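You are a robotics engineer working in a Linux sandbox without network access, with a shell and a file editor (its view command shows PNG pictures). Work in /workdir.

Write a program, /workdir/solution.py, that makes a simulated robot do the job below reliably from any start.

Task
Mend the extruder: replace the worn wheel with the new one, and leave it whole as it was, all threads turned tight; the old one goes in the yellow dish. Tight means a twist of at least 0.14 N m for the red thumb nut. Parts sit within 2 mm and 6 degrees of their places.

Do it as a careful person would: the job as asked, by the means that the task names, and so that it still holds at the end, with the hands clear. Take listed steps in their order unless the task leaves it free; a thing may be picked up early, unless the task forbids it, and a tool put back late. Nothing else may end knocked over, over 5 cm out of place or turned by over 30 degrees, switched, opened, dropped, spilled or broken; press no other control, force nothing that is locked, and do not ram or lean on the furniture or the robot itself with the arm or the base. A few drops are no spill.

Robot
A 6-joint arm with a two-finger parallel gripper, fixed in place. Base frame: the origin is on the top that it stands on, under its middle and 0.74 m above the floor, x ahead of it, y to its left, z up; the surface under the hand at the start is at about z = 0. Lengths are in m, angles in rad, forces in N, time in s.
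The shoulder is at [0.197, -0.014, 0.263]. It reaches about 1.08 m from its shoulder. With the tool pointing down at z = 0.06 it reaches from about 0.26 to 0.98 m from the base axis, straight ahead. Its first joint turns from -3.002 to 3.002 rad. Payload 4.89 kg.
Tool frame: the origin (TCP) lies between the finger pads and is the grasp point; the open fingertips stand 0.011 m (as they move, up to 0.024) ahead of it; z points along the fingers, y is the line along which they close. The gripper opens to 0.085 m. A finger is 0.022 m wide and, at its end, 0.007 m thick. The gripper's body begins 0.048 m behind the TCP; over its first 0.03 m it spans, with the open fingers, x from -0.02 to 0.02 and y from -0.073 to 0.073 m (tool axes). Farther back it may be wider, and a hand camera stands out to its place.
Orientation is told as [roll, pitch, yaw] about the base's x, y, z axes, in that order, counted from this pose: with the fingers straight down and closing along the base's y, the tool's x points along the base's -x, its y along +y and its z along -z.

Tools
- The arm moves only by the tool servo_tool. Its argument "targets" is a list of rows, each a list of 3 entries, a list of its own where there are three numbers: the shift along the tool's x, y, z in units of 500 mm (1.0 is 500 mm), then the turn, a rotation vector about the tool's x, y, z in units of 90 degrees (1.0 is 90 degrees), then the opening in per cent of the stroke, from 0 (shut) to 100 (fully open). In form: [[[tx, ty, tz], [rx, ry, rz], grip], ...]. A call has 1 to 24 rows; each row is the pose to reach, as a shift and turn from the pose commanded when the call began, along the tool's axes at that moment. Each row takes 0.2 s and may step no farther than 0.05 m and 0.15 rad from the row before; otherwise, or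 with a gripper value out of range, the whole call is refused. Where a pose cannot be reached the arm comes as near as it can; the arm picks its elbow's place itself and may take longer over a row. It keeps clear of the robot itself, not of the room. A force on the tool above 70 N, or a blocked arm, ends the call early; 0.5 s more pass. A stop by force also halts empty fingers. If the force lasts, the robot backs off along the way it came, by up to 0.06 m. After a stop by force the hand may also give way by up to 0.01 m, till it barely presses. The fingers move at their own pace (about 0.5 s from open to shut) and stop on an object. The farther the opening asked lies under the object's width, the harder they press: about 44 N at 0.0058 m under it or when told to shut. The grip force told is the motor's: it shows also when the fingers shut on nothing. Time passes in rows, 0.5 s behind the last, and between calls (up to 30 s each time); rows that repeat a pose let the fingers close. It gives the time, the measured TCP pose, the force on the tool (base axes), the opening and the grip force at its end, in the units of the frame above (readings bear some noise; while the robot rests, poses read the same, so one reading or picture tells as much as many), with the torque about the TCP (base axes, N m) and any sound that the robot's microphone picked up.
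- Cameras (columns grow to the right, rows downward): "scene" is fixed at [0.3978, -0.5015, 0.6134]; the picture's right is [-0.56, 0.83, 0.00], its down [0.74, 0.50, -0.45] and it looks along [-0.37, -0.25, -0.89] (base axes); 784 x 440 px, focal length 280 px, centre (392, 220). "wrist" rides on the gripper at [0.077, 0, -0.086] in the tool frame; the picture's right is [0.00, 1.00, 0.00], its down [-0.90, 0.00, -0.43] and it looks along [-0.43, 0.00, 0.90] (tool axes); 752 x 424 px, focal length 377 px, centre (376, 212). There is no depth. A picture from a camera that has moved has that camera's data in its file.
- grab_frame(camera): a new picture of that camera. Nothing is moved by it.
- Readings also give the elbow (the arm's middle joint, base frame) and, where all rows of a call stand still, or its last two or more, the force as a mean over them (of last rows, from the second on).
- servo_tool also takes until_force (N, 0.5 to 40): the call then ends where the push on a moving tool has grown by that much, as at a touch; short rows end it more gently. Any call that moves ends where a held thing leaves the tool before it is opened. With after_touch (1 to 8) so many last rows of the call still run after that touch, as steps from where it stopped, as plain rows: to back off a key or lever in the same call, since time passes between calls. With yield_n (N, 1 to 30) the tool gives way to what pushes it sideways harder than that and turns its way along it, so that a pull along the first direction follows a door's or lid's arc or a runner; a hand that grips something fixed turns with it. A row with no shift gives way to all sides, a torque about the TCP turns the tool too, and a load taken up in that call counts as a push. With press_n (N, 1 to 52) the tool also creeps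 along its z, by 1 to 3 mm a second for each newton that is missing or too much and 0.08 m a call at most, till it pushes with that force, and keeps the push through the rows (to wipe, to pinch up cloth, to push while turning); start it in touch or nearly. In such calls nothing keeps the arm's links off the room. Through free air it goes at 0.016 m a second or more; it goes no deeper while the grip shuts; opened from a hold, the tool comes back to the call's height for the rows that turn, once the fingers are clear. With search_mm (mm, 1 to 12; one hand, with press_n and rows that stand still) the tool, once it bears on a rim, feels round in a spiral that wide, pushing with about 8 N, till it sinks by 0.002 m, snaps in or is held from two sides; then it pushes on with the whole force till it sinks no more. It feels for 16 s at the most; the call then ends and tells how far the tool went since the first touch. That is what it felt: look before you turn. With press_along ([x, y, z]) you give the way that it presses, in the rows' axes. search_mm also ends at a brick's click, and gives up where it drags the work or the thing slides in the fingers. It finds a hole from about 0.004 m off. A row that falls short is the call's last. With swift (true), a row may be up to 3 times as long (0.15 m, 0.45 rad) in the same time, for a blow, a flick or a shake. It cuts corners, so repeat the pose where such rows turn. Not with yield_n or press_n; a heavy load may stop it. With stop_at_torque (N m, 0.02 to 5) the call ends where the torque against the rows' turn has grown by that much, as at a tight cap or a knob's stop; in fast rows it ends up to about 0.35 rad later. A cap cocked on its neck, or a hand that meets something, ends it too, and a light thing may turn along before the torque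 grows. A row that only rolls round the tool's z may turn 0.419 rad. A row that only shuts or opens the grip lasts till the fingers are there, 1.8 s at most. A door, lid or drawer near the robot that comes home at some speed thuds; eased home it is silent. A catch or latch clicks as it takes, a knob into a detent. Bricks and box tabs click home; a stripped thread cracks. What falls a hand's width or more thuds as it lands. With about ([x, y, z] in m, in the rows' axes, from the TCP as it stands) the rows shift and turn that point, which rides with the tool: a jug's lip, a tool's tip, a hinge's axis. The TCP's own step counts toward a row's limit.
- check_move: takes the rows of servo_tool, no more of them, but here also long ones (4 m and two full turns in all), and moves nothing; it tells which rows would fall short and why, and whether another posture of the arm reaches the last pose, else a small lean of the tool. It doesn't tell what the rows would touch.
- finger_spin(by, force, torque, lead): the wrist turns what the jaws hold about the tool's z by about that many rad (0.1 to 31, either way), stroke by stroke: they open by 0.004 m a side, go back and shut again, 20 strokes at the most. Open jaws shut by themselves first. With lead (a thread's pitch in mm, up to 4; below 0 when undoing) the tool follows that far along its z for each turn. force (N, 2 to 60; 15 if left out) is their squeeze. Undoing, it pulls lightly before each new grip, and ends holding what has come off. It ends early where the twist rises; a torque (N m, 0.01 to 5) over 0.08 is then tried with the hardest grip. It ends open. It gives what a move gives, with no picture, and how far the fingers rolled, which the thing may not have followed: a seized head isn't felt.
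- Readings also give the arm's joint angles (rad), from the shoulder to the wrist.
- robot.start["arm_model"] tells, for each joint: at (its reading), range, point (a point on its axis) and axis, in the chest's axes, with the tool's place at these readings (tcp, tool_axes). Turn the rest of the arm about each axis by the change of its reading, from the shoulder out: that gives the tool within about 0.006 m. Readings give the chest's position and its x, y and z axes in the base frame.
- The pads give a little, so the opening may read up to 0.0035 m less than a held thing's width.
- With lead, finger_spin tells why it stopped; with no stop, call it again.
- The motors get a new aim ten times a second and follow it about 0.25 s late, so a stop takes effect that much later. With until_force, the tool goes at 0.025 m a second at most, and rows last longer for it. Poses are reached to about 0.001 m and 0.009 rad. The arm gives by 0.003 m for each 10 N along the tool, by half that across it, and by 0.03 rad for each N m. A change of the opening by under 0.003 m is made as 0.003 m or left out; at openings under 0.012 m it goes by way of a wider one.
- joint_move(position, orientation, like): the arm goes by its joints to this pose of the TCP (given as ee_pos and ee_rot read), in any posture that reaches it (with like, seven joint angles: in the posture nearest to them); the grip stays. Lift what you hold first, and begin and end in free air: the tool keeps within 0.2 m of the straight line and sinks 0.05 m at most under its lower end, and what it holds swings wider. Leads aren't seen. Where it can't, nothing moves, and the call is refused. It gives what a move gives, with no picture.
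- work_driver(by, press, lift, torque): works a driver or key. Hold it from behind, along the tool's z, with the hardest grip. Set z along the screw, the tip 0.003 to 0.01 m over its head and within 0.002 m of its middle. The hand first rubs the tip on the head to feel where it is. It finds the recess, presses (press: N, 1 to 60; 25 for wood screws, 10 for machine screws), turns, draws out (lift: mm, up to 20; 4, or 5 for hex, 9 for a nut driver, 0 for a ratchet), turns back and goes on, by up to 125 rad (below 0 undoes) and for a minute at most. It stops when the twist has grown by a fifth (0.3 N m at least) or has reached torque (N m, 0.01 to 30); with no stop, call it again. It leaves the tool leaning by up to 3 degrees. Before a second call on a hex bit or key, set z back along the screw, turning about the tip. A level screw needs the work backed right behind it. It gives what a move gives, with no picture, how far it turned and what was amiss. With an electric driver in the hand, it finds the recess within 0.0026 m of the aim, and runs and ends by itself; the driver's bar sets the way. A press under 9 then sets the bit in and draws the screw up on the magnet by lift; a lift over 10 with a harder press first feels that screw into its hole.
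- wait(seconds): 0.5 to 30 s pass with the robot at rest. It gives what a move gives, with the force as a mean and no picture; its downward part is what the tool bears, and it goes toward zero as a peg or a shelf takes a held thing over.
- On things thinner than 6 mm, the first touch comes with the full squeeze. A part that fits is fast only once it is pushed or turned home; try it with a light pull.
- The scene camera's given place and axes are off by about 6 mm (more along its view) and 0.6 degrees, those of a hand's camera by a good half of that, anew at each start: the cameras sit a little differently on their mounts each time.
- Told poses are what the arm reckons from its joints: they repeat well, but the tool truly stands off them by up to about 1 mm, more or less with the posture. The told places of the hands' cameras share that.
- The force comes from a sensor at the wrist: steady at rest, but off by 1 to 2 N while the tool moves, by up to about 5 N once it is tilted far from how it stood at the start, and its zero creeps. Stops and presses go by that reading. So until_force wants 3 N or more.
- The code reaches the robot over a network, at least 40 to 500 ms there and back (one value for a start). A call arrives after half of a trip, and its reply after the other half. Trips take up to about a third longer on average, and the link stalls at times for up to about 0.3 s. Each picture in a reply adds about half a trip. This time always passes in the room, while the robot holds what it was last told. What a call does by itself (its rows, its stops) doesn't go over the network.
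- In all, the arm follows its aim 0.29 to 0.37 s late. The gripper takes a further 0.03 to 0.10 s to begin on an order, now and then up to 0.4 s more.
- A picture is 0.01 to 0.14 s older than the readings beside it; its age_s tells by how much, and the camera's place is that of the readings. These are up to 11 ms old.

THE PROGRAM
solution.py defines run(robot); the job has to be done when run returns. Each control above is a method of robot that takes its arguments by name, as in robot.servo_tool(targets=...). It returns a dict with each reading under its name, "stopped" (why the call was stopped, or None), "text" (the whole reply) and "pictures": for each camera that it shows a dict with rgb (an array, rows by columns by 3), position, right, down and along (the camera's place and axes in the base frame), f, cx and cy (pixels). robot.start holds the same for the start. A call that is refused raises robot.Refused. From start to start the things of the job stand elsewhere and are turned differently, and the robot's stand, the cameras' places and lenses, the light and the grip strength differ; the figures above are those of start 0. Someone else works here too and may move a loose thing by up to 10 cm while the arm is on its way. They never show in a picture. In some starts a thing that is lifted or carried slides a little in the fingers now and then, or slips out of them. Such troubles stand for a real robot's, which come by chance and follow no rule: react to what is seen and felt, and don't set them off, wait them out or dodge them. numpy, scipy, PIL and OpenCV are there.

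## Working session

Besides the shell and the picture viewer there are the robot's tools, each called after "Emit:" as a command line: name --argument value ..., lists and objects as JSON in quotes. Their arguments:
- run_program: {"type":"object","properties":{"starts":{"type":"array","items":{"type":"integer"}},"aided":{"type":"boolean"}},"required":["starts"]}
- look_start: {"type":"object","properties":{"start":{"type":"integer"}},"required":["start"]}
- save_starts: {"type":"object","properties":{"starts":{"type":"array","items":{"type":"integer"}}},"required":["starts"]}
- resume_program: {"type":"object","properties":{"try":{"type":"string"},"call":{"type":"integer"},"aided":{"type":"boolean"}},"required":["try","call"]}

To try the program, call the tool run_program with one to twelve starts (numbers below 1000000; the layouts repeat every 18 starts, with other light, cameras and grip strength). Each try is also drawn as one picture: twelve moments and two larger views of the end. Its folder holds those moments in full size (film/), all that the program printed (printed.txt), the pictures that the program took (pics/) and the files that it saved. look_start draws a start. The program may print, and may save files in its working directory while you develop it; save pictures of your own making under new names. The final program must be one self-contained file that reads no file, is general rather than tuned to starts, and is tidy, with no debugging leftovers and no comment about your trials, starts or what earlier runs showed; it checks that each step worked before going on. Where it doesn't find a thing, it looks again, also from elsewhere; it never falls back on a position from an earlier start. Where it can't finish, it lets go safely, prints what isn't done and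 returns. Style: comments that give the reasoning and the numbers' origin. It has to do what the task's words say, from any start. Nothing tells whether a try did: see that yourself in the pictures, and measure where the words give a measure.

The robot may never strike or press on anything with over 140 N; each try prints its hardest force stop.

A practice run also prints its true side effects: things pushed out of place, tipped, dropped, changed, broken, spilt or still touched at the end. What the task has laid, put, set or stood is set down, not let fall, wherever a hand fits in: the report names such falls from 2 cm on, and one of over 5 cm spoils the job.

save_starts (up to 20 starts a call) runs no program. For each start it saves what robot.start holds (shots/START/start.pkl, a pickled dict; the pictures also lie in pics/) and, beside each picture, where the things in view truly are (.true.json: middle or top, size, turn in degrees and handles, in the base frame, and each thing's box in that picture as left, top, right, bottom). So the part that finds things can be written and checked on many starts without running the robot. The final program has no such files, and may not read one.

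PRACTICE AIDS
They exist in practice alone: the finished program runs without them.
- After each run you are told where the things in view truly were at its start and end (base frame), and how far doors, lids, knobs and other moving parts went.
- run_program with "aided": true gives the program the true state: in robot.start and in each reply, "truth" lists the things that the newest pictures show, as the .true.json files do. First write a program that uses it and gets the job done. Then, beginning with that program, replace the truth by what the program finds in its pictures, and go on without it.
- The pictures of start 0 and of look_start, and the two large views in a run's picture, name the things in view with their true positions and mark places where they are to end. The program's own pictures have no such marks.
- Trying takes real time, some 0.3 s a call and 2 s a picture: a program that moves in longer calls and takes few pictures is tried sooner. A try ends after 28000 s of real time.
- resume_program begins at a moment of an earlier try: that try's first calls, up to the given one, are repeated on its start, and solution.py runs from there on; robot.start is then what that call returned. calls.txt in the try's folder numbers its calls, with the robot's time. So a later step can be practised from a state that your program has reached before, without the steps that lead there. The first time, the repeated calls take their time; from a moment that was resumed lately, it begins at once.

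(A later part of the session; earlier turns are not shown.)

```bash
cd /workdir && sed -n 1050,1563p solution.py
```

```text
    def relief(self, views, ignore=()):
        """What stands on the bench, but for some solids. Glare can hide a small part, so those last seen count."""
        loose = [pose for part, pose in self.last_seen.items() if part.round and part not in {self.held, *self.fitted}
                 and all(apart(pose, solid.mean(axis=0)) > 0.01 for solid in ignore)]
        bare = self.bench.bare(views, ignore)
        return Relief(self.bench, self.bench.heights(bare, self.fitted, self.last_seen.get(DISH), loose))

    def free_spot(self, part, views, pitch=0.0, ahead=0.0):
        """A pose for the part on bare plate, near by, with room for the hand both level and at that pitch."""
        arm, bench = self.arm, self.bench
        relief = self.relief(views)
        places = bench.points(part.height / 2)[::5, ::5][bench.past_edge[::5, ::5] < -0.015]
        # A pitched hand leans outward or to the right, where its wrist stays off the table and the leaflet.
        yaws = self.extruder[3] + np.array([0, -QUARTER] if pitch else [0, QUARTER, -QUARTER])
        half = np.array([part.length, part.width, part.height - 0.002]) / 2
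        fenced = Relief(bench, np.where(bench.past_edge > -0.004, 1, relief.heights))
        for_part = fenced.room(underside([(-half, half)]), places, yaws)
        hand = np.vstack([self.hand_points(part, self.grip_offset(part, 0, lean, shift), lean)
                          for lean, shift in {(0.0, 0.0), (pitch, ahead)}])
        for_hand = relief.room(hand, places, yaws)
        cost = (np.maximum(apart(places.T, self.extruder), 0.1 + part.length) + 1.5 * self.overswing(places.T, 0)
                + 4 * np.maximum(0.028 - for_part, 0) + 6 * np.maximum(0.016 - for_hand, 0)
                + 100 * np.maximum(0.006 - np.minimum(for_part, for_hand), 0) + 0.02 * np.arange(len(yaws))[:, None])
        cost[~arm.can_face(places.T, yaws[:, None]) | (arm.distance(places.T) < NEAREST)
             | (arm.distance(places.T) > 0.9 - WRIST * np.sin(pitch))] = np.inf
        k, i = np.unravel_index(cost.argmin(), cost.shape)
        return np.r_[places[i], yaws[k], 0.0]

    def best_grip(self, part, pose, views, ahead=0.0, wanted=0.0):
        """The hand's yaw, pitch and room at a loose part: in reach, clear of things, and near the wanted pitch."""
        relief = self.relief(views, [posed(part.solid, pose)])
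        if part.round and abs(np.sin(pose[4])) < 0.5:
            turns = np.arange(-11, 12) * np.pi / 12
            yaws, costs = self.extruder[3] + turns, 0.0005 * np.abs(turns)
        else:
            yaws, costs = pose[3] + np.array([0, np.pi]), np.array([0, 0.008 * (part not in WHEELS)])
        grips = []
        for pitch in {wanted, 0.6 * wanted, 0.0, 0.2, 0.4} if part.round else {0.0}:
            offset = self.grip_offset(part, pose[4], pitch, ahead)
            gaps = relief.room(self.hand_points(part, offset, pitch), pose[None, :3], yaws)[:, 0]
            wrists = pose[:2, None] + WRIST * np.sin(pitch) * np.array([np.cos(yaws), np.sin(yaws)])
            # 4 mm of room are needed, and more is welcome. Leaning may also keep the shoulder off the leaflet.
            merits = (np.minimum(gaps, 0.004) + np.minimum(gaps, 0.016) / 4
                      - np.minimum(0.08 * self.overswing(wrists), 0.012)
                      - costs - 0.009 * abs(pitch - wanted) - 0.003 * (pitch > 0))
            grips += [(merit, gap, yaw, pitch, pose[:3] - turn(yaw, pitch) @ offset)
                      for merit, gap, yaw in zip(merits, gaps, yaws)]
        for _, gap, yaw, pitch, tcp in sorted(grips, key=lambda grip: -grip[0]):
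            if self.arm.can_face(tcp, yaw) and self.arm.reaches(tcp, yaw, pitch):
                return yaw, pitch, gap
        raise Setback(f'the {part.name} is out of reach')

    def grasp_at(self, part, tcp, yaw, pitch, opening, depth):
        """Come down around a part, by that depth from its top, and shut the fingers on it."""
        above = tcp + (depth + 0.012) * UP
        self.travel(above, yaw, pitch, opening)
        self.arm.settle(above, yaw, pitch)
        if self.arm.lower(tcp[2], 5, step=0.003) and self.arm.position[2] > tcp[2] + 0.003:
            raise Setback(f'something is in the way of the fingers at the {part.name}')
        self.arm.jaws(part.width - SQUEEZE)
        if not self.arm.holds(part):
            raise Setback(f'the fingers missed the {part.name}')

    def grasp(self, part, pose, yaw, pitch=0.0, ahead=0.0):
        tcp = pose[:3] - turn(yaw, pitch) @ self.grip_offset(part, pose[4], pitch, ahead)
        self.grasp_at(part, tcp, yaw, pitch, part.width + ROOMY, 2 * part.half_height(pose[4]))

    def take(self, part, pose, yaw, pitch=0.0, ahead=0.0):
        """Grasp a part, and note just how it sits in the fingers."""
        self.grasp(part, pose, yaw, pitch, ahead)
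        # A pitch counts the other way when the hand faces a part's other end; a wheel is alike both ways up.
        lean = pose[4] * np.sign(np.cos(yaw - pose[3])) if part not in WHEELS else pose[4]
        lean -= 2 * np.pi * (lean > 1) + pitch
        self.held, self.in_hand = part, np.r_[((pose[:3] - self.arm.position) @ self.arm.attitude) * [1, 0, 1], 0, lean]
        view = self.look_in_hand()
        seen, self.in_hand_match = self.fit_held(view, self.in_hand, slid=False)
        if self.in_hand_match > 0.45:
            self.in_hand = seen
        # From this near, the place of the bore's dark mouth shows for sure which way up a nut is.
        if part in NUTS and not lean and (view.share('dark', posed(part.mouth(-1), turned_over(seen)))
                                          > view.share('dark', posed(part.mouth(1), seen))):
            self.in_hand = turned_over(seen)
            raise Setback(f'the {part.name} is upside down')

    def look_in_hand(self):
        view = self.look()
        view.camera.refer_to(self.arm.position, self.arm.attitude)
        return view

    def fit_held(self, view, guess, slid):
        """One picture tells depth poorly, so depth and lean stay as known unless the part has slid."""
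        return fit_loose(self.held, [view], guess, [0.003, 0.0003, 0.003 * slid, 0, 0.15 * slid], (8, 4, 2.5))

    def follow_slide(self):
        """See whether the held part has slid in the fingers, and if so where to. Returns whether its pose is known."""
        view = self.look_in_hand()
        pose, match = self.fit_held(view, self.in_hand, slid=False)
        if abs(pose[0] - self.in_hand[0]) < 0.0008 and match > max(self.in_hand_match - 0.25, 0.45):
            return True
        starts = [self.in_hand + [0, 0, dz, 0, lean] for dz in (0, -0.004, 0.004) for lean in (0, -0.3, 0.3)]
        # Of two poses that look alike, the one nearer to the old is the likelier.
        pose, match = max((self.fit_held(view, start, slid=True) for start in starts),
                          key=lambda item: item[1] - 15 * np.linalg.norm((item[0] - self.in_hand)[:3]))
        if match > 0.55:
            self.in_hand, self.in_hand_match = pose, match
        return match > 0.55

    def check_hold(self):
        if not self.arm.holds(self.held):
            raise Setback(f'the {self.held.name} slipped out of the fingers')

    def hand_for(self, pose, most=0.3):
        """The hand's place and pitch that stand the held part at a pose, or as upright as `most` pitch can."""
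        pitch = np.clip(-self.in_hand[4], -0.3, most)
        lift = self.held.half_height(pitch + self.in_hand[4]) - self.held.height / 2
        return pose[:3] + lift * UP - turn(pose[3], pitch) @ self.in_hand[:3], pitch

    def draw_out(self):
        """Draw the held part from under the deck and the guides; lifted there, it would tip the extruder."""
        body = posed(lattice(self.held.solid.min(axis=0), self.held.solid.max(axis=0), 0.004), self.in_hand)
        body = (body @ self.arm.attitude.T + self.arm.position - self.extruder[:3]) @ turn(self.extruder[3])
        way, length = turn(np.arctan2(body[:, 1].mean(), body[:, 0].mean()))[:, 0], 0.0
        while np.all(np.abs(body + length * way) < OVERHANG, axis=1).any():
            length += 0.005
        if length:
            self.arm.move(self.arm.aim + length * turn(self.extruder[3]) @ way + 0.006 * UP, step=0.001, until_force=5)

    def carry(self, pose, clearance, most=0.3):
        """Lift the held part gently over the extruder's height, and bring it above a pose."""
        self.draw_out()
        tcp, pitch = self.hand_for(pose, most)
        hangs = self.held.half_height(self.in_hand[4]) - self.in_hand[2]
        self.arm.rise(self.level(max(CARRY, STUD_TOP + 0.014 + hangs)), step=0.012)
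        self.check_hold()
        self.arm.move([tcp[0], tcp[1], self.arm.aim[2]], pose[3], pitch, step=0.025)
        self.check_hold()
        self.arm.move(tcp + clearance * UP, pose[3], pitch, step=0.02)
        self.check_hold()

    def release(self):
        if self.arm.squeezing:
            self.arm.jaws(self.arm.opening + ROOMY)
            if self.held is COVER_ON_EDGE:
                # The hand cannot lay it over; one finger tips it by its top, and the other keeps out of its way.
                self.arm.rise(self.level(COVER.width - 0.010) + fingertip(COVER.width + ROOMY))
                self.arm.jaws(COVER.width + ROOMY)
                self.arm.move(self.arm.aim + COVER.width * turn(self.arm.yaw)[:, 1], until_force=5)
        self.held = None
        self.arm.rise(self.level(CARRY))

    def put_down(self, pose, most=0.3, early=0.010):
        """Set the held part down by touch, and let go once it stands, unless it touches more than `early` too high."""
        self.carry(pose, 0.030, most)
        self.follow_slide()
        tcp, pitch = self.hand_for(pose, most)
        self.arm.move(tcp + 0.022 * UP, pose[3], pitch)
        self.arm.lower(tcp[2] - 0.014, 4)
        self.check_hold()
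        if self.arm.position[2] > tcp[2] + early:
            raise Setback(f'something is in the way under the {self.held.name}')
        self.last_seen[self.held] = pose + [0, 0, 0, 0, pitch + self.in_hand[4]]
        self.release()

    def empty_hand(self):
        """Set down what the fingers still hold, or note where it has left them."""
        if self.held and self.arm.holds(self.held):
            spot = self.way_back.pop(self.held, None)
            if spot is None:
                spot = self.free_spot(self.held, self.from_both_sides(0.14, CLOSE))
            self.put_down(spot, early=np.inf)
        elif self.held:
            self.last_seen[self.held] = np.r_[self.arm.position[:2], self.level(0), self.arm.yaw, 0.0]
        self.release()

    def slanting_grips(self, middle, axes, body, relief):
        """The grips with room for a level hand on the cover, across its width or its thickness, the best first."""
        grips = []
        for (part, across), side, along, bite in itertools.product(zip((COVER, COVER_ON_EDGE), axes.T[1:]), (-1, 1),
                                                                   np.linspace(-0.04, 0.04, 9), (0.008, 0.002)):
            yaw, tips = np.arctan2(across[1], across[0]) + side * QUARTER, middle + along * axes[:, 0]
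            # The tips go past the middle of the lower side, and open around all that stands between them.
            floor = self.level(min(relief.top(tips), 0) + TIP_GAP)
            tips[2] = max(tips[2] - abs(across[2]) * part.width / 2 - bite, floor)
            x, y, z = ((body - tips) @ turn(yaw)).T
            between = y[(np.abs(x) < 0.014) & (z > -0.005)]
            # Jaws that meet a side at over 50 degrees skid off it, and the palm is 70 mm above the tips.
            if abs(across[2]) > 0.76 or not len(between) or np.ptp(between) + ROOMY > 0.085 or z.max() > 0.064:
                continue
            opening = np.ptp(between) + ROOMY
            tcp = tips + turn(yaw) @ [0, (between.min() + between.max()) / 2, fingertip(part.width)]
            gap = relief.room(underside(hand_around(np.ptp(between))), tcp[None], [yaw])[0, 0]
            length = axes[:, 0] @ turn(yaw)
            lean = -np.arctan(length[2] / length[0])
            # Best is a roomy grip square to the sides and near the middle, from which pitching lays the cover flat.
            merit = (min(gap, 0.012) / 2 + bite / 2 - 0.008 * across[2] ** 2 - 0.04 * abs(along)
                     - 0.002 * (part is COVER_ON_EDGE) - 0.002 * max(lean, 0))
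            if gap > 0.001 and self.arm.can_face(tcp, yaw):
                grips.append((merit, part, tcp, yaw, opening, z.max(), lean))
        return [grip[1:] for grip in sorted(grips, key=lambda grip: -grip[0])]

    def lift_cover_out(self, middle, grips, views):
        """Take the cover by the first grip in reach and lay it on a free spot; returns whether it got hold of it."""
        for part, tcp, yaw, opening, depth, lean in grips:
            if self.arm.reaches(tcp, yaw, 0.0):
                spot = self.free_spot(COVER, views, np.clip(-lean, 0, PITCH_FORTH), (middle - tcp) @ turn(yaw)[:, 0])
                try:
                    self.grasp_at(part, tcp, yaw, 0.0, opening, depth)
                except Setback:
                    self.release()
                    return False
                self.held, self.in_hand_match, self.last_seen[COVER] = part, 0.0, spot
                self.in_hand = np.r_[((middle - self.arm.position) @ self.arm.attitude) * [1, 0, 1], 0, lean]
                # On edge, it is stood beside the spot that it is then tipped onto.
                beside = np.array([0, -1, 1]) * (part.height - COVER.height) / 2
                self.put_down(np.r_[posed(beside, spot), spot[3:]], PITCH_FORTH, early=np.inf)
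                return True
        return False

    def openness(self, pose, relief):
        """The room that the open hand would have at the cover, if that lay flat at a pose."""
        middle = np.r_[pose[:2], self.level(COVER.height / 2)]
        holds = middle + np.outer(np.linspace(-0.03, 0.03, 7), turn(pose[3])[:, 0])
        gaps = relief.room(self.hand_points(COVER, self.grip_offset(COVER), 0.0), holds, pose[3] + np.array([0, np.pi]))
        # One hold with 8 mm is enough, and more of them are safer. Its middle has to stay on the plate and in reach.
        astray = max(self.bench.past_edge[self.bench.cells(middle)] + 0.02, NEAREST - self.arm.distance(middle), 0)
        return np.minimum(gaps, 0.008).max() + 0.3 * np.minimum(gaps, 0.008).mean() - astray

    def cover_pushes(self, pose, body, relief):
        """Pushes square to the cover's sides, as (gain, the fingertips' start, their way, the relief after it)."""
        middle = pose[:3]
        for axes in map(turn, pose[3] + np.arange(4) * QUARTER):
            x, y, z = ((body - middle) @ axes).T
            for aside in np.array([0, -0.7, 0.7]) * y.max():
                # The fingers reach 14 mm from their middle; they come down 4 mm before the face in their lane.
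                ahead = x + (np.abs(y - aside) > 0.014)
                face = ahead < ahead.min() + 0.002
                tips = middle + axes @ [ahead.min() - 0.018, aside, z[face].mean() - 0.002]
                tips[2] = max(tips[2], self.level(TIP_GAP))
                # Friction acts about 30 mm from the cover's middle, so a push that passes it by also turns it.
                shift, spin = np.array([0.03 ** 2, -aside]) / (0.03 ** 2 + aside ** 2)
                lengths = np.arange(0, 0.045 if aside else 0.105, 0.01)
                moves = [np.r_[middle + length * shift * axes[:, 0], length * spin, 0] for length in lengths]
                inside = np.array([np.mean(relief.gaps(posed(body - middle, move) + 0.002 * UP) < 0) for move in moves])
                for length, move, shoved in list(zip(lengths, moves, np.maximum.accumulate(inside) - inside[0]))[2:]:
                    gain = self.openness(move + [0, 0, 0, pose[3], 0], relief) - 0.25 * shoved
                    yield gain, tips, (length + 0.010) * axes[:, 0], relief

    def dish_pushes(self, pose, body, views):
        """The same for pushes on the dish's walls from within. They keep it well inside the 5 cm that it may move."""
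        bench, dish = self.bench, self.last_seen[DISH]
        bare = bench.bare(views, [body, posed(DISH.solid, dish)])
        others = bench.heights(bare, self.fitted) > 0
        for side, size in enumerate((DISH.length, DISH.width) * 2):
            way = turn(dish[3] + side * QUARTER)[:, 0]
            moved = dish + np.r_[0.025 * way, 0, 0]
            if apart(moved, self.dish_place) < 0.035 and apart(moved, pose) > apart(dish, pose):
                shoved = others[bench.under(moved, DISH.length, DISH.width)].mean()
                after = Relief(bench, bench.heights(bare, self.fitted, moved))
                # Only the thin tips dip in, between the wall and the worn wheel's place.
                tips = np.r_[dish[:2], self.level(DISH.height - 0.005)] + (size / 2 - DISH_WALL - 0.015) * way
                yield self.openness(pose, after) - 0.25 * shoved - 0.002, tips, 0.029 * way, after

    def tries_at(self, place):
        return sum(apart(place, earlier) < 0.008 for earlier in self.tried_at)

    def clear_around(self, body, views):
        """Set aside one small part that lies within a finger's room of the cover; returns whether there was one."""
        for part in (*NUTS, NEW_WHEEL):
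            for pose in () if part in self.fitted else self.spot(part, views, 0.45)[:1]:
                if apart(body.T, pose).min() < part.width / 2 + 0.025 and not self.tries_at(pose):
                    self.tried_at.append(pose)
                    self.last_seen[part], spot = pose, self.free_spot(part, views)
                    self.pick_up(part)
                    self.put_down(spot)
                    return True
        return False

    def push_apart(self, pose, body, views, relief):
        """Push the cover or the dish with shut fingers, so that the open ones will fit around the cover."""
        hand, pushes = underside(finger_boxes(0) + BODY_BOXES), list(self.cover_pushes(pose, body, relief))
        if self.dish_place is not None:
            pushes += self.dish_pushes(pose, body, views)
        plans = []
        for gain, tips, way, after in pushes:
            start = tips + fingertip(0) * UP
            lane = start + np.outer(np.linspace(0, 0.8, 9), way)
            yaws = np.arctan2(way[1], way[0]) + np.arange(4) * QUARTER
            gaps = np.minimum(relief.room(hand, lane[:1], yaws), after.room(hand, lane, yaws)).min(axis=1)
            # The fingers' flat sides push better than their sloping backs, and a push tried before has not helped.
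            merits = (gain + 20 * np.minimum(gaps - 0.001, 0) - 0.02 * np.linalg.norm(way)
                      - 0.005 * (np.arange(4) % 2) - 0.01 * self.tries_at(start) - ~self.arm.can_face(start, yaws))
            plans.append((merits.max(), start, way, yaws[merits.argmax()]))
        _, start, way, yaw = max(plans, key=lambda plan: plan[0])
        self.tried_at.append(start)
        self.travel(np.r_[start[:2], max(body[:, 2].max() + fingertip(0), start[2] + 0.01) + 0.012], yaw, opening=0.0)
        if not self.arm.lower(start[2], 4):
            self.arm.move(start + way, step=0.001, until_force=8)
        self.release()

    def lay_out_cover(self):
        """Bring the cover from where it leans, stands or is hemmed in after a fall to lie flat in the open."""
        region = (self.bench.past_edge < 0) & self.off_the_base(NEAREST)
        for _ in range(6):
            views = self.from_both_sides(-0.06) + self.from_both_sides(0.1)
            middle, axes, match = self.bench.slanting_cover(views, region)
            # Half of its outline may lie under the deck or on the dark foot.
            if match < 0.5:
                raise Setback('the cover was not found')
            for dish in self.spot(DISH, views, DISH_MATCH)[:1]:
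                self.last_seen[DISH] = dish
            pose = self.last_seen[COVER] = np.r_[middle, np.arctan2(axes[1, 0], axes[0, 0]), 0.0]
            body = lattice(COVER.solid[0], COVER.solid[-1], 0.003) @ axes.T + middle
            relief = self.relief(views, [body])
            if self.lift_cover_out(middle, self.slanting_grips(middle, axes, body, relief), views):
                return
            if not self.clear_around(body, views):
                self.push_apart(pose, body, views, relief)

    def find(self, part):
        """As the eyes find it; a cover that lies flat nowhere is laid out first."""
        try:
            return super().find(part)
        except Setback:
            if part is not COVER:
                raise
        self.lay_out_cover()
        return super().find(part)

    def pick_up(self, part, ahead=0.0, upright=True):
        """Find a loose part and take it with a level hand.

        One that has toppled is rolled on by pitching the hand, till it tips upright as it is set down;
        one that only a leaning hand gets at is moved to a free spot first. Turning a nut over takes two rolls.
        """
        for _ in range(5):
            pose, views = self.find(part)
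            # The height of what it lies on is known better than pictures tell its own.
            support = self.relief(views, [posed(part.solid, pose)]).top(pose[:3])
            if abs(pose[2] - self.level(support + part.half_height(pose[4]))) < 0.003:
                pose[2] = self.level(support + part.half_height(pose[4]))
            toppled = abs(pose[4]) > 1
            yaw, pitch, room = self.best_grip(part, pose, views, ahead)
            if part is COVER and room < 0.001:
                self.lay_out_cover()
                continue
            if not (upright and (toppled or pitch)):
                if support == 0:
                    self.way_back[part] = np.r_[pose[:2], self.level(part.height / 2), yaw, 0.0]
                return self.take(part, pose, yaw, pitch, ahead)
            views += self.from_both_sides()
            yaw, pitch, _ = self.best_grip(part, pose, views, wanted=PITCH_BACK * toppled)
            most = PITCH_FORTH if toppled else pitch
            spot = self.free_spot(part, views, most)
            self.take(part, pose, yaw, pitch)
            self.put_down(spot, most)
        raise Setback(f'the {part.name} could not be set upright in the open')

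    def thread_on(self, pose, force):
        """Lower the held part over its pins to a pose, feeling for them if it lands on their tips."""
        part = self.held
        depth = self.level(part.pin_top) - (pose[2] - part.height / 2)
        self.carry(pose, depth + 0.010)
        if not self.follow_slide() or abs(self.in_hand[4]) > 0.12 or np.any(
                np.abs(self.in_hand[:3] - self.grip_offset(part, ahead=self.ahead(part))) > [0.004, 0.002, 0.006]):
            raise Setback(f'the {part.name} has slid too far in the fingers')
        tcp, pitch = self.hand_for(pose)
        self.arm.settle(tcp + (depth + 0.005) * UP, pose[3], pitch)
        for feel in (False, True):
            if feel:
                self.arm.move(self.arm.aim, rest=2, press_n=force, search_mm=3)
                self.check_hold()
            self.arm.lower(tcp[2] - 0.002, force, step=0.001)
            self.check_hold()
            if self.arm.position[2] - tcp[2] < depth - 0.003:
                return
        raise Setback(f'the {part.name} did not go over its pin')

    def ahead(self, part):
        return self.bench.facing * WHEEL_AHEAD * (part in WHEELS)


class Job(Hands):
    """The steps. Each may be begun again after a setback, since it starts from what it sees."""

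    def spin_nut(self, nut, ending, **how):
        """Turn the nut till finger_spin tells that ending. The thread has 6.5 turns, and a call makes 2 or 3."""
        self.held = None
        for _ in range(5):
            stopped = self.arm.spin(force=40, **how)
            if ending in stopped:
                return
            if 'nothing' in stopped:
                break
            if apart(self.at(nut.x), self.arm.position) > 0.0015:
                self.arm.move(np.r_[self.at(nut.x)[:2], self.arm.aim[2]], pitch=0.0)
        raise Setback(f'the {nut.name} does not follow the fingers')

    def lift_off(self, part, pose):
        """Take a part from its pins into the hand; a nut is unscrewed for that."""
        if part in NUTS:
            self.grasp(part, pose, pose[3])
            self.spin_nut(part, 'come off', by=-31, lead=-THREAD_PITCH)
            self.held, self.in_hand, self.in_hand_match = part, np.r_[self.grip_offset(part), 0, 0], 0.0
        else:
            self.take(part, pose, pose[3], ahead=self.ahead(part))
        self.fitted.discard(part)

    def out_of_the_way(self, pose):
        """Whether a part that has slipped lies neither on the extruder nor in the dish."""
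        return pose[2] < self.level(0.02) and apart(pose, self.last_seen.get(DISH, pose)) > DISH.length / 2

    def take_off(self, part):
        spot = self.free_spot(part, self.overview())
        pose = self.on_pin(part, self.inspect())
        if pose is not None:
            self.lift_off(part, pose)
        elif self.out_of_the_way(self.find(part)[0]):
            return
        else:
            self.pick_up(part)
        self.put_down(spot)

    def worn_wheel_in_dish(self):
        wheel, views = self.find(WORN_WHEEL)
        dish = (self.spot(DISH, views, DISH_MATCH) or [None])[0]
        return dish is not None and np.all(np.abs((wheel - dish)[:3] @ turn(dish[3])) < [0.036, 0.029, 0.006])

    def scrap(self):
        dish = self.find(DISH)[0]
        pose = None if COVER in self.fitted else self.on_pin(WORN_WHEEL, self.inspect())
        if pose is None:
            self.pick_up(WORN_WHEEL, upright=False)
        else:
            self.lift_off(WORN_WHEEL, pose)
        self.put_down(np.r_[dish[:2], self.level(DISH_FLOOR + WORN_WHEEL.height / 2), self.extruder[3], 0.0], most=0)
        if not self.worn_wheel_in_dish():
            raise Setback('the worn wheel is not in the dish')

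    def put_on(self, part):
        """Bring a wheel or the cover down on its seat, or screw a nut down till it is tight."""
        views = self.inspect()
        pose = self.on_pin(part, views)
        if pose is None:
            target = self.mouth_of_thread(part, views) if part in NUTS else self.home(part)
            self.pick_up(part, self.ahead(part))
            # A nut only has to be set on; the others are pushed home.
            self.thread_on(target, 6 if part in NUTS else 12)
            self.last_seen[part] = target
            # Spinning needs the hand on the stud's axis; after a slide or a search it takes a new grip.
            if part in NUTS and (apart(self.arm.position, target) > 0.0015 or abs(self.in_hand[4]) > 0.03
                                 or abs(self.in_hand[2] - self.grip_offset(part)[2]) > 0.002):
                self.release()
                self.grasp(part, target, target[3])
        elif part in NUTS:
            self.grasp(part, pose, pose[3])
        if part in NUTS:
            self.spin_nut(part, 'torque asked', by=31, lead=THREAD_PITCH, torque=TIGHTEN_TO)
        self.release()
        pose = self.on_pin(part, self.inspect())
        if not self.seated(part, pose):
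            if pose is not None:
                self.lift_off(part, pose)
            raise Setback(f'the {part.name} is not down on its seat')

    def check_dish(self):
        if not self.worn_wheel_in_dish():
            self.scrap()

    def steps(self):
        return [('find the extruder', self.survey),
                ('take off the far nut', self.take_off, FAR_NUT),
                ('take off the near nut', self.take_off, NEAR_NUT),
                ('take off the cover', self.take_off, COVER),
                ('put the worn wheel in the dish', self.scrap),
                ('fit the new wheel', self.put_on, NEW_WHEEL),
                ('fit the cover', self.put_on, COVER),
                ('screw on the near nut', self.put_on, NEAR_NUT),
                ('screw on the far nut', self.put_on, FAR_NUT),
                ('try the near nut again, now that the cover has settled', self.put_on, NEAR_NUT),
                ('see that the worn wheel is still in the dish', self.check_dish)]

    def attempt(self, step, *args):
        """Returns whether the step was done."""
        for _ in range(TRIES):
            try:
                self.empty_hand()
                step(*args)
                return True
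            except (Setback, self.robot.Refused) as setback:
                print(f'Setback: {setback}.')
        return False

    def stand_clear(self):
        """Rise and swing left, which takes the shoulder away from the leaflet."""
        self.arm.rise(SEARCH)
        angle = self.arm.bearing(self.arm.aim) + 0.4
        place = self.arm.axis + max(self.arm.distance(self.arm.aim), 0.5) * turn(angle)[:, 0]
        self.arm.sweep([place[0], place[1], SEARCH], angle)


def run(robot):
    job = Job(robot)
    to_do = job.steps()
    while to_do:
        _, step, *args = to_do[0]
        # A worn wheel that is off the shaft but astray does not hold up the mending; the last step seeks it again.
        if not job.attempt(step, *args) and (step != job.scrap or WORN_WHEEL in job.fitted):
            break
        to_do.pop(0)
    job.attempt(job.stand_clear)
    if to_do:
        print(f'Not done: {"; ".join(step[0] for step in to_do)}.')
    else:
        print('Done: the new wheel is in, the cover is on, both nuts are tight and the worn wheel is in the dish.')
```

```bash
cd /workdir && cat build.sh dev/ed.py; ls runs | tail -30; ls runs/*051* | head -40
```

```text
#!/bin/bash
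cd /workdir; cat src/p*.py > solution.py
if [ "$1" != final ]; then cat dev/tail.py >> solution.py; [ -n "$1" ] && cat "$1" >> solution.py; fi
python3 -m py_compile solution.py && wc -l solution.py
def edit(path,*pairs):
    s=open(path).read()
    for a,b in zip(pairs[::2],pairs[1::2]):
        assert s.count(a)==1,(s.count(a),a); s=s.replace(a,b)
    open(path,'w').write(s)
P1,P2,P3,P4=('/workdir/src/'+n for n in('p1_model.py','p2_vision.py','p3_arm.py','p4_job.py'))
049_start59
049_start63
049_start64
049_start68
049_start69
050_start101
050_start102
050_start103
050_start104
050_start105
050_start106
050_start107
050_start109
050_start110
050_start111
050_start113
050_start118
051_start216
051_start218
051_start220
051_start221
051_start222
051_start223
051_start224
051_start225
051_start226
051_start227
051_start230
051_start231
cal0.pk
runs/051_start216:
calls.txt
film
film.png
pics
printed.txt
solution.py

runs/051_start218:
calls.txt
film
film.png
pics
printed.txt
solution.py

runs/051_start220:
calls.txt
film
film.png
pics
printed.txt
solution.py

runs/051_start221:
calls.txt
film
film.png
pics
printed.txt
solution.py

runs/051_start222:
calls.txt
film
film.png
pics
printed.txt
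solution.py
```

```bash
cd /workdir && cat runs/051_start225/printed.txt; wc -l runs/051_start225/calls.txt; head -5 runs/051_start225/calls.txt | cut -c1-300; grep -n -v "servo_tool\|check_move" runs/051_start225/calls.txt | cut -c1-140; ls runs/051_start225/pics | wc -l; cat dev/mont.py; cat dev/tail.py; cat dev/mkresume.sh dev/resume.py
```

```text
Setback: the fingers missed the cover.
Done: the new wheel is in, the cover is on, both nuts are tight and the worn wheel is in the dish.
354 runs/051_start225/calls.txt
1 1.8 s servo_tool
2 1.9 s grab_frame
3 2.2 s grab_frame
4 4.2 s servo_tool
5 4.4 s grab_frame
2:2 1.9 s grab_frame
3:3 2.2 s grab_frame
5:5 4.4 s grab_frame
7:7 8.3 s grab_frame
10:10 15.8 s grab_frame
13:13 19.1 s grab_frame
15:15 23.1 s grab_frame
17:17 27.0 s grab_frame
23:23 37.5 s grab_frame
25:25 41.6 s grab_frame
27:27 45.7 s grab_frame
30:30 56.4 s grab_frame
32:32 59.1 s grab_frame
34:34 63.2 s grab_frame
40:40 137.6 s finger_spin
41:41 200.4 s finger_spin
42:42 260.4 s finger_spin
46:46 267.7 s grab_frame
52:52 279.5 s grab_frame
54:54 282.3 s grab_frame
56:56 286.4 s grab_frame
62:62 365.9 s finger_spin
64:64 441.4 s finger_spin
66:66 488.0 s finger_spin
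71:71 498.6 s grab_frame
78:78 514.0 s grab_frame
80:80 516.7 s grab_frame
82:82 520.8 s grab_frame
88:88 528.7 s grab_frame
92:92 535.9 s grab_frame
98:98 545.7 s grab_frame
101:101 555.6 s grab_frame
104:104 566.1 s grab_frame
106:106 570.2 s grab_frame
112:112 578.5 s grab_frame
116:116 584.5 s grab_frame
122:122 594.1 s grab_frame
124:124 598.2 s grab_frame
126:126 602.8 s grab_frame
128:128 606.9 s grab_frame
130:130 609.5 s grab_frame
132:132 613.6 s grab_frame
136:136 622.7 s grab_frame
139:139 630.2 s grab_frame
146:146 641.4 s grab_frame
150:150 649.2 s grab_frame
156:156 659.2 s grab_frame
158:158 663.3 s grab_frame
165:165 676.1 s grab_frame
169:169 686.1 s grab_frame
176:176 700.2 s grab_frame
178:178 704.3 s grab_frame
180:180 706.1 s grab_frame
182:182 710.2 s grab_frame
184:184 713.7 s grab_frame
186:186 717.8 s grab_frame
196:196 737.1 s grab_frame
198:198 741.2 s grab_frame
200:200 744.7 s grab_frame
202:202 748.8 s grab_frame
204:204 751.7 s grab_frame
206:206 755.8 s grab_frame
209:209 761.4 s grab_frame
212:212 768.9 s grab_frame
215:215 776.4 s grab_frame
218:218 783.9 s grab_frame
232:232 817.0 s grab_frame
238:238 826.5 s grab_frame
240:240 830.6 s grab_frame
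247:247 842.2 s grab_frame
251:251 848.8 s grab_frame
258:258 862.2 s grab_frame
260:260 866.3 s grab_frame
262:262 868.2 s grab_frame
264:264 872.2 s grab_frame
266:266 874.7 s grab_frame
268:268 878.8 s grab_frame
275:275 887.4 s grab_frame
279:279 895.0 s grab_frame
282:282 965.8 s finger_spin
284:284 1028.8 s finger_spin
285:285 1063.2 s finger_spin
288:288 1067.2 s grab_frame
290:290 1071.3 s grab_frame
292:292 1073.1 s grab_frame
294:294 1077.2 s grab_frame
296:296 1079.6 s grab_frame
298:298 1083.7 s grab_frame
305:305 1094.8 s grab_frame
309:309 1101.2 s grab_frame
323:323 1190.9 s finger_spin
324:324 1253.7 s finger_spin
325:325 1280.0 s finger_spin
329:329 1289.8 s grab_frame
331:331 1293.9 s grab_frame
333:333 1295.7 s grab_frame
335:335 1299.8 s grab_frame
341:341 1321.3 s finger_spin
344:344 1324.8 s grab_frame
346:346 1328.9 s grab_frame
348:348 1331.3 s grab_frame
351:351 1341.2 s grab_frame
182
import sys,pickle
from PIL import Image, ImageDraw
out=sys.argv[1]; cols=int(sys.argv[2]); sc=float(sys.argv[3]); fs=sys.argv[4:]
crop=None
if fs[0].startswith('crop='): crop=tuple(int(x) for x in fs[0][5:].split(',')); fs=fs[1:]
ims=[]
for f in fs:
    im=Image.fromarray(pickle.load(open(f,'rb'))['rgb']) if f.endswith('pkl') else Image.open(f).convert('RGB')
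    if crop: im=im.crop(crop)
    im=im.resize((int(im.width*sc),int(im.height*sc)),Image.LANCZOS); ImageDraw.Draw(im).text((3,3),f[-38:],fill=(255,0,255)); ims.append(im)
w=max(i.width for i in ims);h=max(i.height for i in ims)
W=Image.new('RGB',(w*cols,h*((len(ims)+cols-1)//cols)))
for j,im in enumerate(ims): W.paste(im,((j%cols)*w,(j//cols)*h))
W.save(out)


# ======== development logging
import pickle as _pk, traceback as _tb, functools as _ft
_LOG = open('log.txt', 'w'); _N = [0]; _DEPTH = [0]; _STATE = {}; _LEAF = [(9, 9)]
def _f(x):
    if isinstance(x, np.ndarray): return '[' + ' '.join('%.4f' % v for v in x.ravel()[:11]) + ']'
    if isinstance(x, (float, np.floating)): return '%.4f' % x
    if isinstance(x, (tuple, list)): return '(' + ', '.join(_f(v) for v in x[:6]) + ')'
    if isinstance(x, Part): return x.name
    if isinstance(x, View): return 'V%d' % getattr(x, 'n', -1)
    if callable(x): return getattr(x, '__name__', '?')
    return str(x)
def _log(*a): _LOG.write(' ' * _DEPTH[0] + ' '.join(map(_f, a)) + '\n'); _LOG.flush()
class _Robot:
    def __init__(s, r): s.r, s.start, s.Refused = r, r.start, r.Refused
    def __getattr__(s, name):
        def call(**kw):
            _N[0] += 1
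            r = getattr(s.r, name)(**kw)
            if name == 'grab_frame':
                T = r.get('truth')
                for t in T or ():
                    if 'leaflet' in t['name'] and apart(t['centre'], _LEAF[0]) > 0.002: _LEAF[0] = t['centre']; _log('LEAFLET', t['centre'])
                _log('#%d look' % _N[0], '' if not T else '; '.join('%s %s y%s t%s' % (t['name'][-7:], t.get('centre'), t['yaw'], t.get('tilt')) for t in T if t['name'] in ('red thumb nut', 'extruder cover', 'worn wheel', 'new wheel', 'yellow dish')))
            elif name == 'check_move':
                _log('#%d check' % _N[0], r['text'][:70])
            else:
                extra = [l for l in r['text'].split('\n') if not l.startswith(('t:', 'ee_', 'wrist_f', 'mean f', 'torque:', 'gripper_w', 'finger_f', 'joint', 'elbow', 'chest', 'stopped', 'strokes'))]
                _log('#%d' % _N[0], name[:5], {k: v for k, v in kw.items() if k != 'targets'} or '', 't', r['t'], r['ee_pos'], r['ee_rot'], 'F', r['wrist_force'], 'T', r['torque'], 'w', r['gripper_width'], ' | '.join(extra)[:160], '' if not r.get('stopped') else 'STOP ' + ('touch' if 'changed by as much' in r['stopped'] else r['stopped'][:90]))
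            return r
        return call
def _wrap(cls, name):
    fn = getattr(cls, name)
    @_ft.wraps(fn)
    def w(self, *a, **k):
        _log('>', name, *[x for x in a if not (isinstance(x, np.ndarray) and x.ndim > 1)]); _DEPTH[0] += 1
        try: r = fn(self, *a, **k)
        except Exception as e: _DEPTH[0] -= 1; _log('<!', name, repr(e)); raise
        _DEPTH[0] -= 1
        if r is not None or name in ('on_pin', 'spot'): _log('<', name, r)
        if name in ('inspect', 'survey', 'fit_mount'): _log('  extruder', self.extruder, *([self.mount, self.cast, self.bench and self.bench.facing] if name != 'inspect' else []))
        if name in ('take', 'follow_slide'): _log('  in_hand', self.in_hand, self.in_hand_match)
        return r
    setattr(cls, name, w)
for _n in 'survey find_extruder fit_mount inspect on_pin mouth_of_thread spot find free_spot best_grip grasp take follow_slide pick_up put_down thread_on lift_off take_off scrap worn_wheel_in_dish put_on check_dish stand_clear lay_out_cover push_apart clear_around slanting_grips grasp_at'.split():
    _wrap(Job, _n)
_fa = fit_any_way_up
def fit_any_way_up(part, views, guess):
    r = _fa(part, views, guess); _log('  fit', part.colour, r[0], 'm', r[1]); return r
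_eh = Job.empty_hand
def _eh2(self):
    if self.held: _log('> empty_hand', self.held)
    return _eh(self)
Job.empty_hand = _eh2
_fs = fit_solids
def fit_solids(views, solids, pose, *a, **k):
    r = _fs(views, solids, pose, *a, **k); _log('  fit', solids[-1][1], r[0], 'm', r[1]); return r
_look = Eyes.look
def _look2(self):
    v = _look(self); v.n = _N[0]
    _STATE[_N[0]] = dict(cam={k: x for k, x in v.picture.items() if k != 'rgb'}, reply={k: self.arm.reply[k] for k in ('ee_pos', 'ee_rot', 'gripper_width')}, mount=self.mount, cast=self.cast, extruder=self.extruder.copy(), facing=self.bench and self.bench.facing, fitted=[p.name for p in self.fitted], last_seen={_f(k): x for k, x in self.last_seen.items()})
    _pk.dump(_STATE, open('state.pk', 'wb'))
    return v
Eyes.look = _look2
_run = run
def run(robot):
    try: _run(_Robot(robot))
    except Exception: _log(_tb.format_exc()); print(_tb.format_exc()[-700:])
_sc = Bench.slanting_cover
def _sc2(self, views, *a):
    r = _sc(self, views, *a); _log('  slanting', r[0], np.abs(r[1][2]), 'match', r[2]); return r
Bench.slanting_cover = _sc2
#!/bin/bash
# mkresume.sh RUN CALL START TESTFILE
cd /workdir
python3 - $3 > /tmp/head.py <<'P'
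import pickle,sys,json,numpy as np
s=pickle.load(open(f'/workdir/shots/{sys.argv[1]}/start.pkl','rb'))
print('_MODEL =',repr({k:np.array(v).tolist() for k,v in s['arm_model'].items()}))
P
python3 dev/resume.py $1 $2 >> /tmp/head.py
cat dev/trouble.py $4 >> /tmp/head.py
./build.sh /tmp/head.py
# dev: make a header that restores the job's state of an earlier run at a look
import sys,pickle,numpy as np
run,n=sys.argv[1],int(sys.argv[2])
st=pickle.load(open(f'/workdir/runs/{run}/state.pk','rb'))[n]
a=lambda x:'np.array(%r)'%np.round(np.array(x,float),6).tolist()
print(f'''
_P = {{p.name: p for p in NUTS + WHEELS + (COVER, DISH)}}
def _restore(robot):
    robot.start.setdefault('arm_model', _MODEL)
    job = Job(robot)
    job.mount, job.cast, job.extruder = {a(st['mount'])}, {a(st['cast'])}, {a(st['extruder'])}
    job.bench = Bench(job.extruder, {st['facing']})
    job.open_table = job.bench.open_table(job.from_both_sides())
    job.fitted = {{_P[n] for n in {st['fitted']!r}}}
    job.last_seen = {{{', '.join('_P[%r]: %s'%(k,a(v)) for k,v in st['last_seen'].items())}}}
    job.dish_place = job.last_seen.get(DISH)
    return job
''')
```

View /workdir/runs/051_start225/film.png

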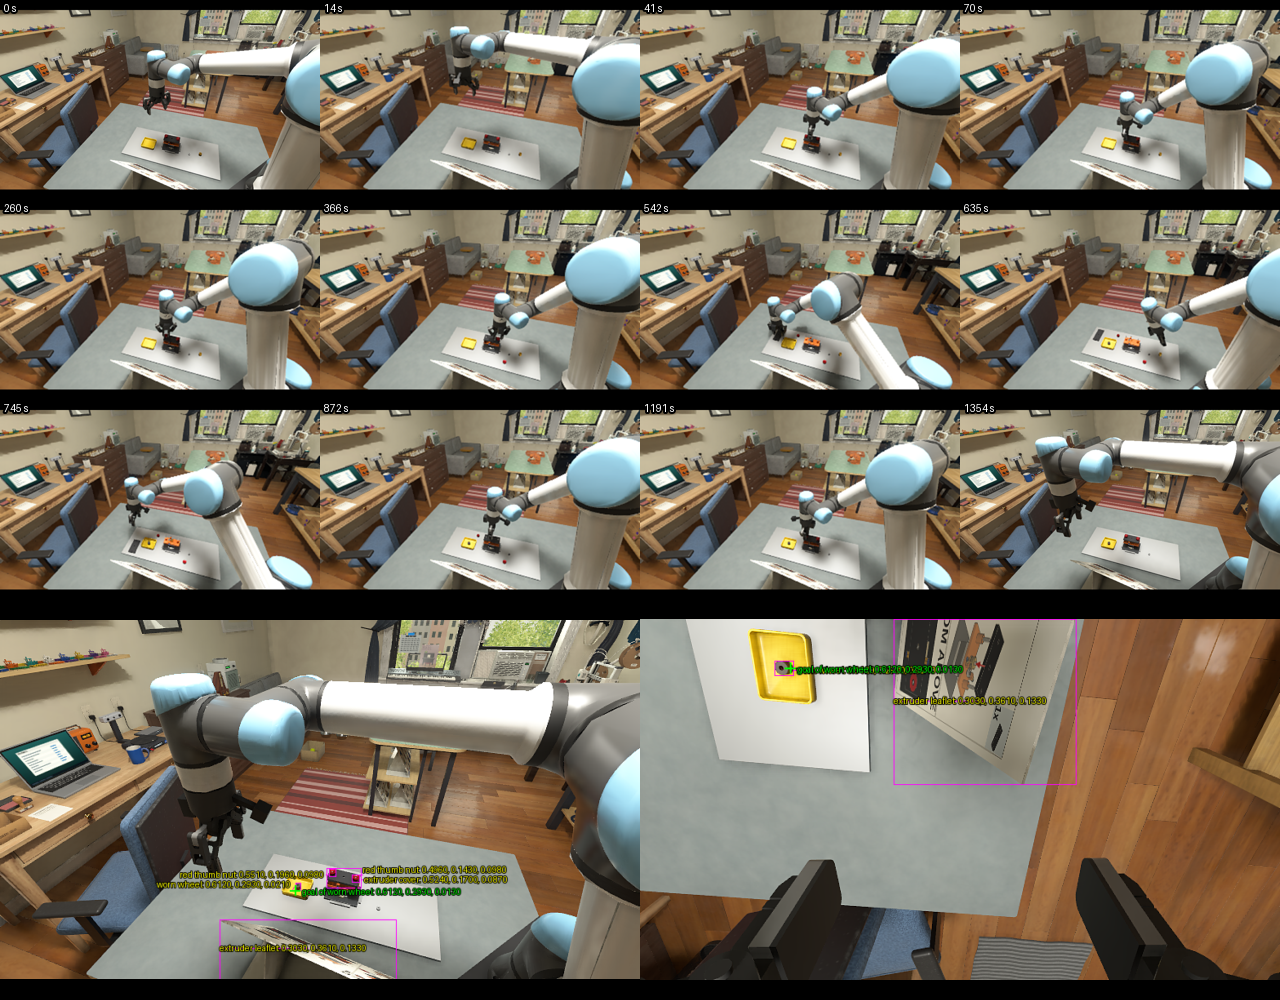

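```bash
cd /workdir && sed -n 176,262p runs/051_start225/calls.txt | tr '\n' ';'; echo; ls runs/051_start225/pics | grep png | tr '\n' ' '
```

```text
176 700.2 s grab_frame;177 704.1 s servo_tool;178 704.3 s grab_frame;179 705.9 s servo_tool;180 706.1 s grab_frame;181 710.0 s servo_tool;182 710.2 s grab_frame;183 713.5 s servo_tool;184 713.7 s grab_frame;185 717.6 s servo_tool;186 717.8 s grab_frame;187 719.3 s check_move;188 725.0 s servo_tool;189 726.2 s servo_tool;190 727.6 s servo_tool;191 728.8 s servo_tool;192 731.0 s servo_tool;193 732.3 s servo_tool;194 734.3 s servo_tool;195 736.9 s servo_tool;196 737.1 s grab_frame;197 741.0 s servo_tool;198 741.2 s grab_frame;199 744.5 s servo_tool;200 744.7 s grab_frame;201 748.6 s servo_tool;202 748.8 s grab_frame;203 751.5 s servo_tool;204 751.7 s grab_frame;205 755.6 s servo_tool;206 755.8 s grab_frame;207 757.4 s check_move;208 761.2 s servo_tool;209 761.4 s grab_frame;210 766.7 s servo_tool;211 768.7 s servo_tool;212 768.9 s grab_frame;213 774.2 s servo_tool;214 776.2 s servo_tool;215 776.4 s grab_frame;216 781.8 s servo_tool;217 783.8 s servo_tool;218 783.9 s grab_frame;219 791.7 s check_move;220 798.0 s servo_tool;221 799.0 s servo_tool;222 800.5 s servo_tool;223 801.7 s servo_tool;224 802.9 s servo_tool;225 804.1 s servo_tool;226 805.3 s servo_tool;227 807.5 s servo_tool;228 808.7 s servo_tool;229 811.5 s servo_tool;230 815.0 s servo_tool;231 816.8 s servo_tool;232 817.0 s grab_frame;233 818.3 s servo_tool;234 821.7 s servo_tool;235 822.9 s servo_tool;236 824.9 s servo_tool;237 826.3 s servo_tool;238 826.5 s grab_frame;239 830.5 s servo_tool;240 830.6 s grab_frame;241 832.3 s check_move;242 835.7 s servo_tool;243 837.2 s servo_tool;244 838.4 s servo_tool;245 840.8 s servo_tool;246 842.0 s servo_tool;247 842.2 s grab_frame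;248 845.1 s servo_tool;249 847.6 s servo_tool;250 848.6 s servo_tool;251 848.8 s grab_frame;252 850.1 s servo_tool;253 855.7 s servo_tool;254 857.5 s servo_tool;255 859.2 s servo_tool;256 860.6 s servo_tool;257 862.0 s servo_tool;258 862.2 s grab_frame;259 866.1 s servo_tool;260 866.3 s grab_frame;261 868.0 s servo_tool;262 868.2 s grab_frame;
000_scene.png 000_wrist.png 002_scene.png 003_wrist.png 005_wrist.png 008_wrist.png 012_wrist.png 015_wrist.png 018_wrist.png 021_wrist.png 028_wrist.png 031_wrist.png 033_wrist.png 037_wrist.png 039_wrist.png 042_wrist.png 058_wrist.png 065_wrist.png 067_wrist.png 069_wrist.png 088_wrist.png 096_wrist.png 098_wrist.png 100_wrist.png 106_wrist.png 110_wrist.png 117_wrist.png 120_wrist.png 123_wrist.png 125_wrist.png 132_wrist.png 136_wrist.png 142_wrist.png 144_wrist.png 147_wrist.png 149_wrist.png 151_wrist.png 153_wrist.png 157_wrist.png 160_wrist.png 168_wrist.png 172_wrist.png 178_wrist.png 180_wrist.png 188_wrist.png 192_wrist.png 199_wrist.png 201_wrist.png 204_wrist.png 206_wrist.png 208_wrist.png 210_wrist.png 220_wrist.png 222_wrist.png 225_wrist.png 227_wrist.png 229_wrist.png 231_wrist.png 234_wrist.png 237_wrist.png 240_wrist.png 244_wrist.png 258_wrist.png 265_wrist.png 267_wrist.png 274_wrist.png 278_wrist.png 285_wrist.png 287_wrist.png 289_wrist.png 292_wrist.png 294_wrist.png 296_wrist.png 303_wrist.png 307_wrist.png 318_wrist.png 320_wrist.png 322_wrist.png 324_wrist.png 326_wrist.png 329_wrist.png 336_wrist.png 340_wrist.png 362_wrist.png 364_wrist.png 366_wrist.png 368_wrist.png 378_wrist.png 380_wrist.png 382_wrist.png 385_wrist.png 
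```

```bash
cd /workdir && P=runs/051_start225/pics; python3 dev/mont.py dev/t65.png 3 0.62 $P/110_wrist.png $P/208_wrist.png $P/210_wrist.png $P/220_wrist.png $P/222_wrist.png $P/225_wrist.png $P/229_wrist.png $P/231_wrist.png $P/234_wrist.png $P/258_wrist.png $P/265_wrist.png $P/274_wrist.png
```

```text
(no output)
```

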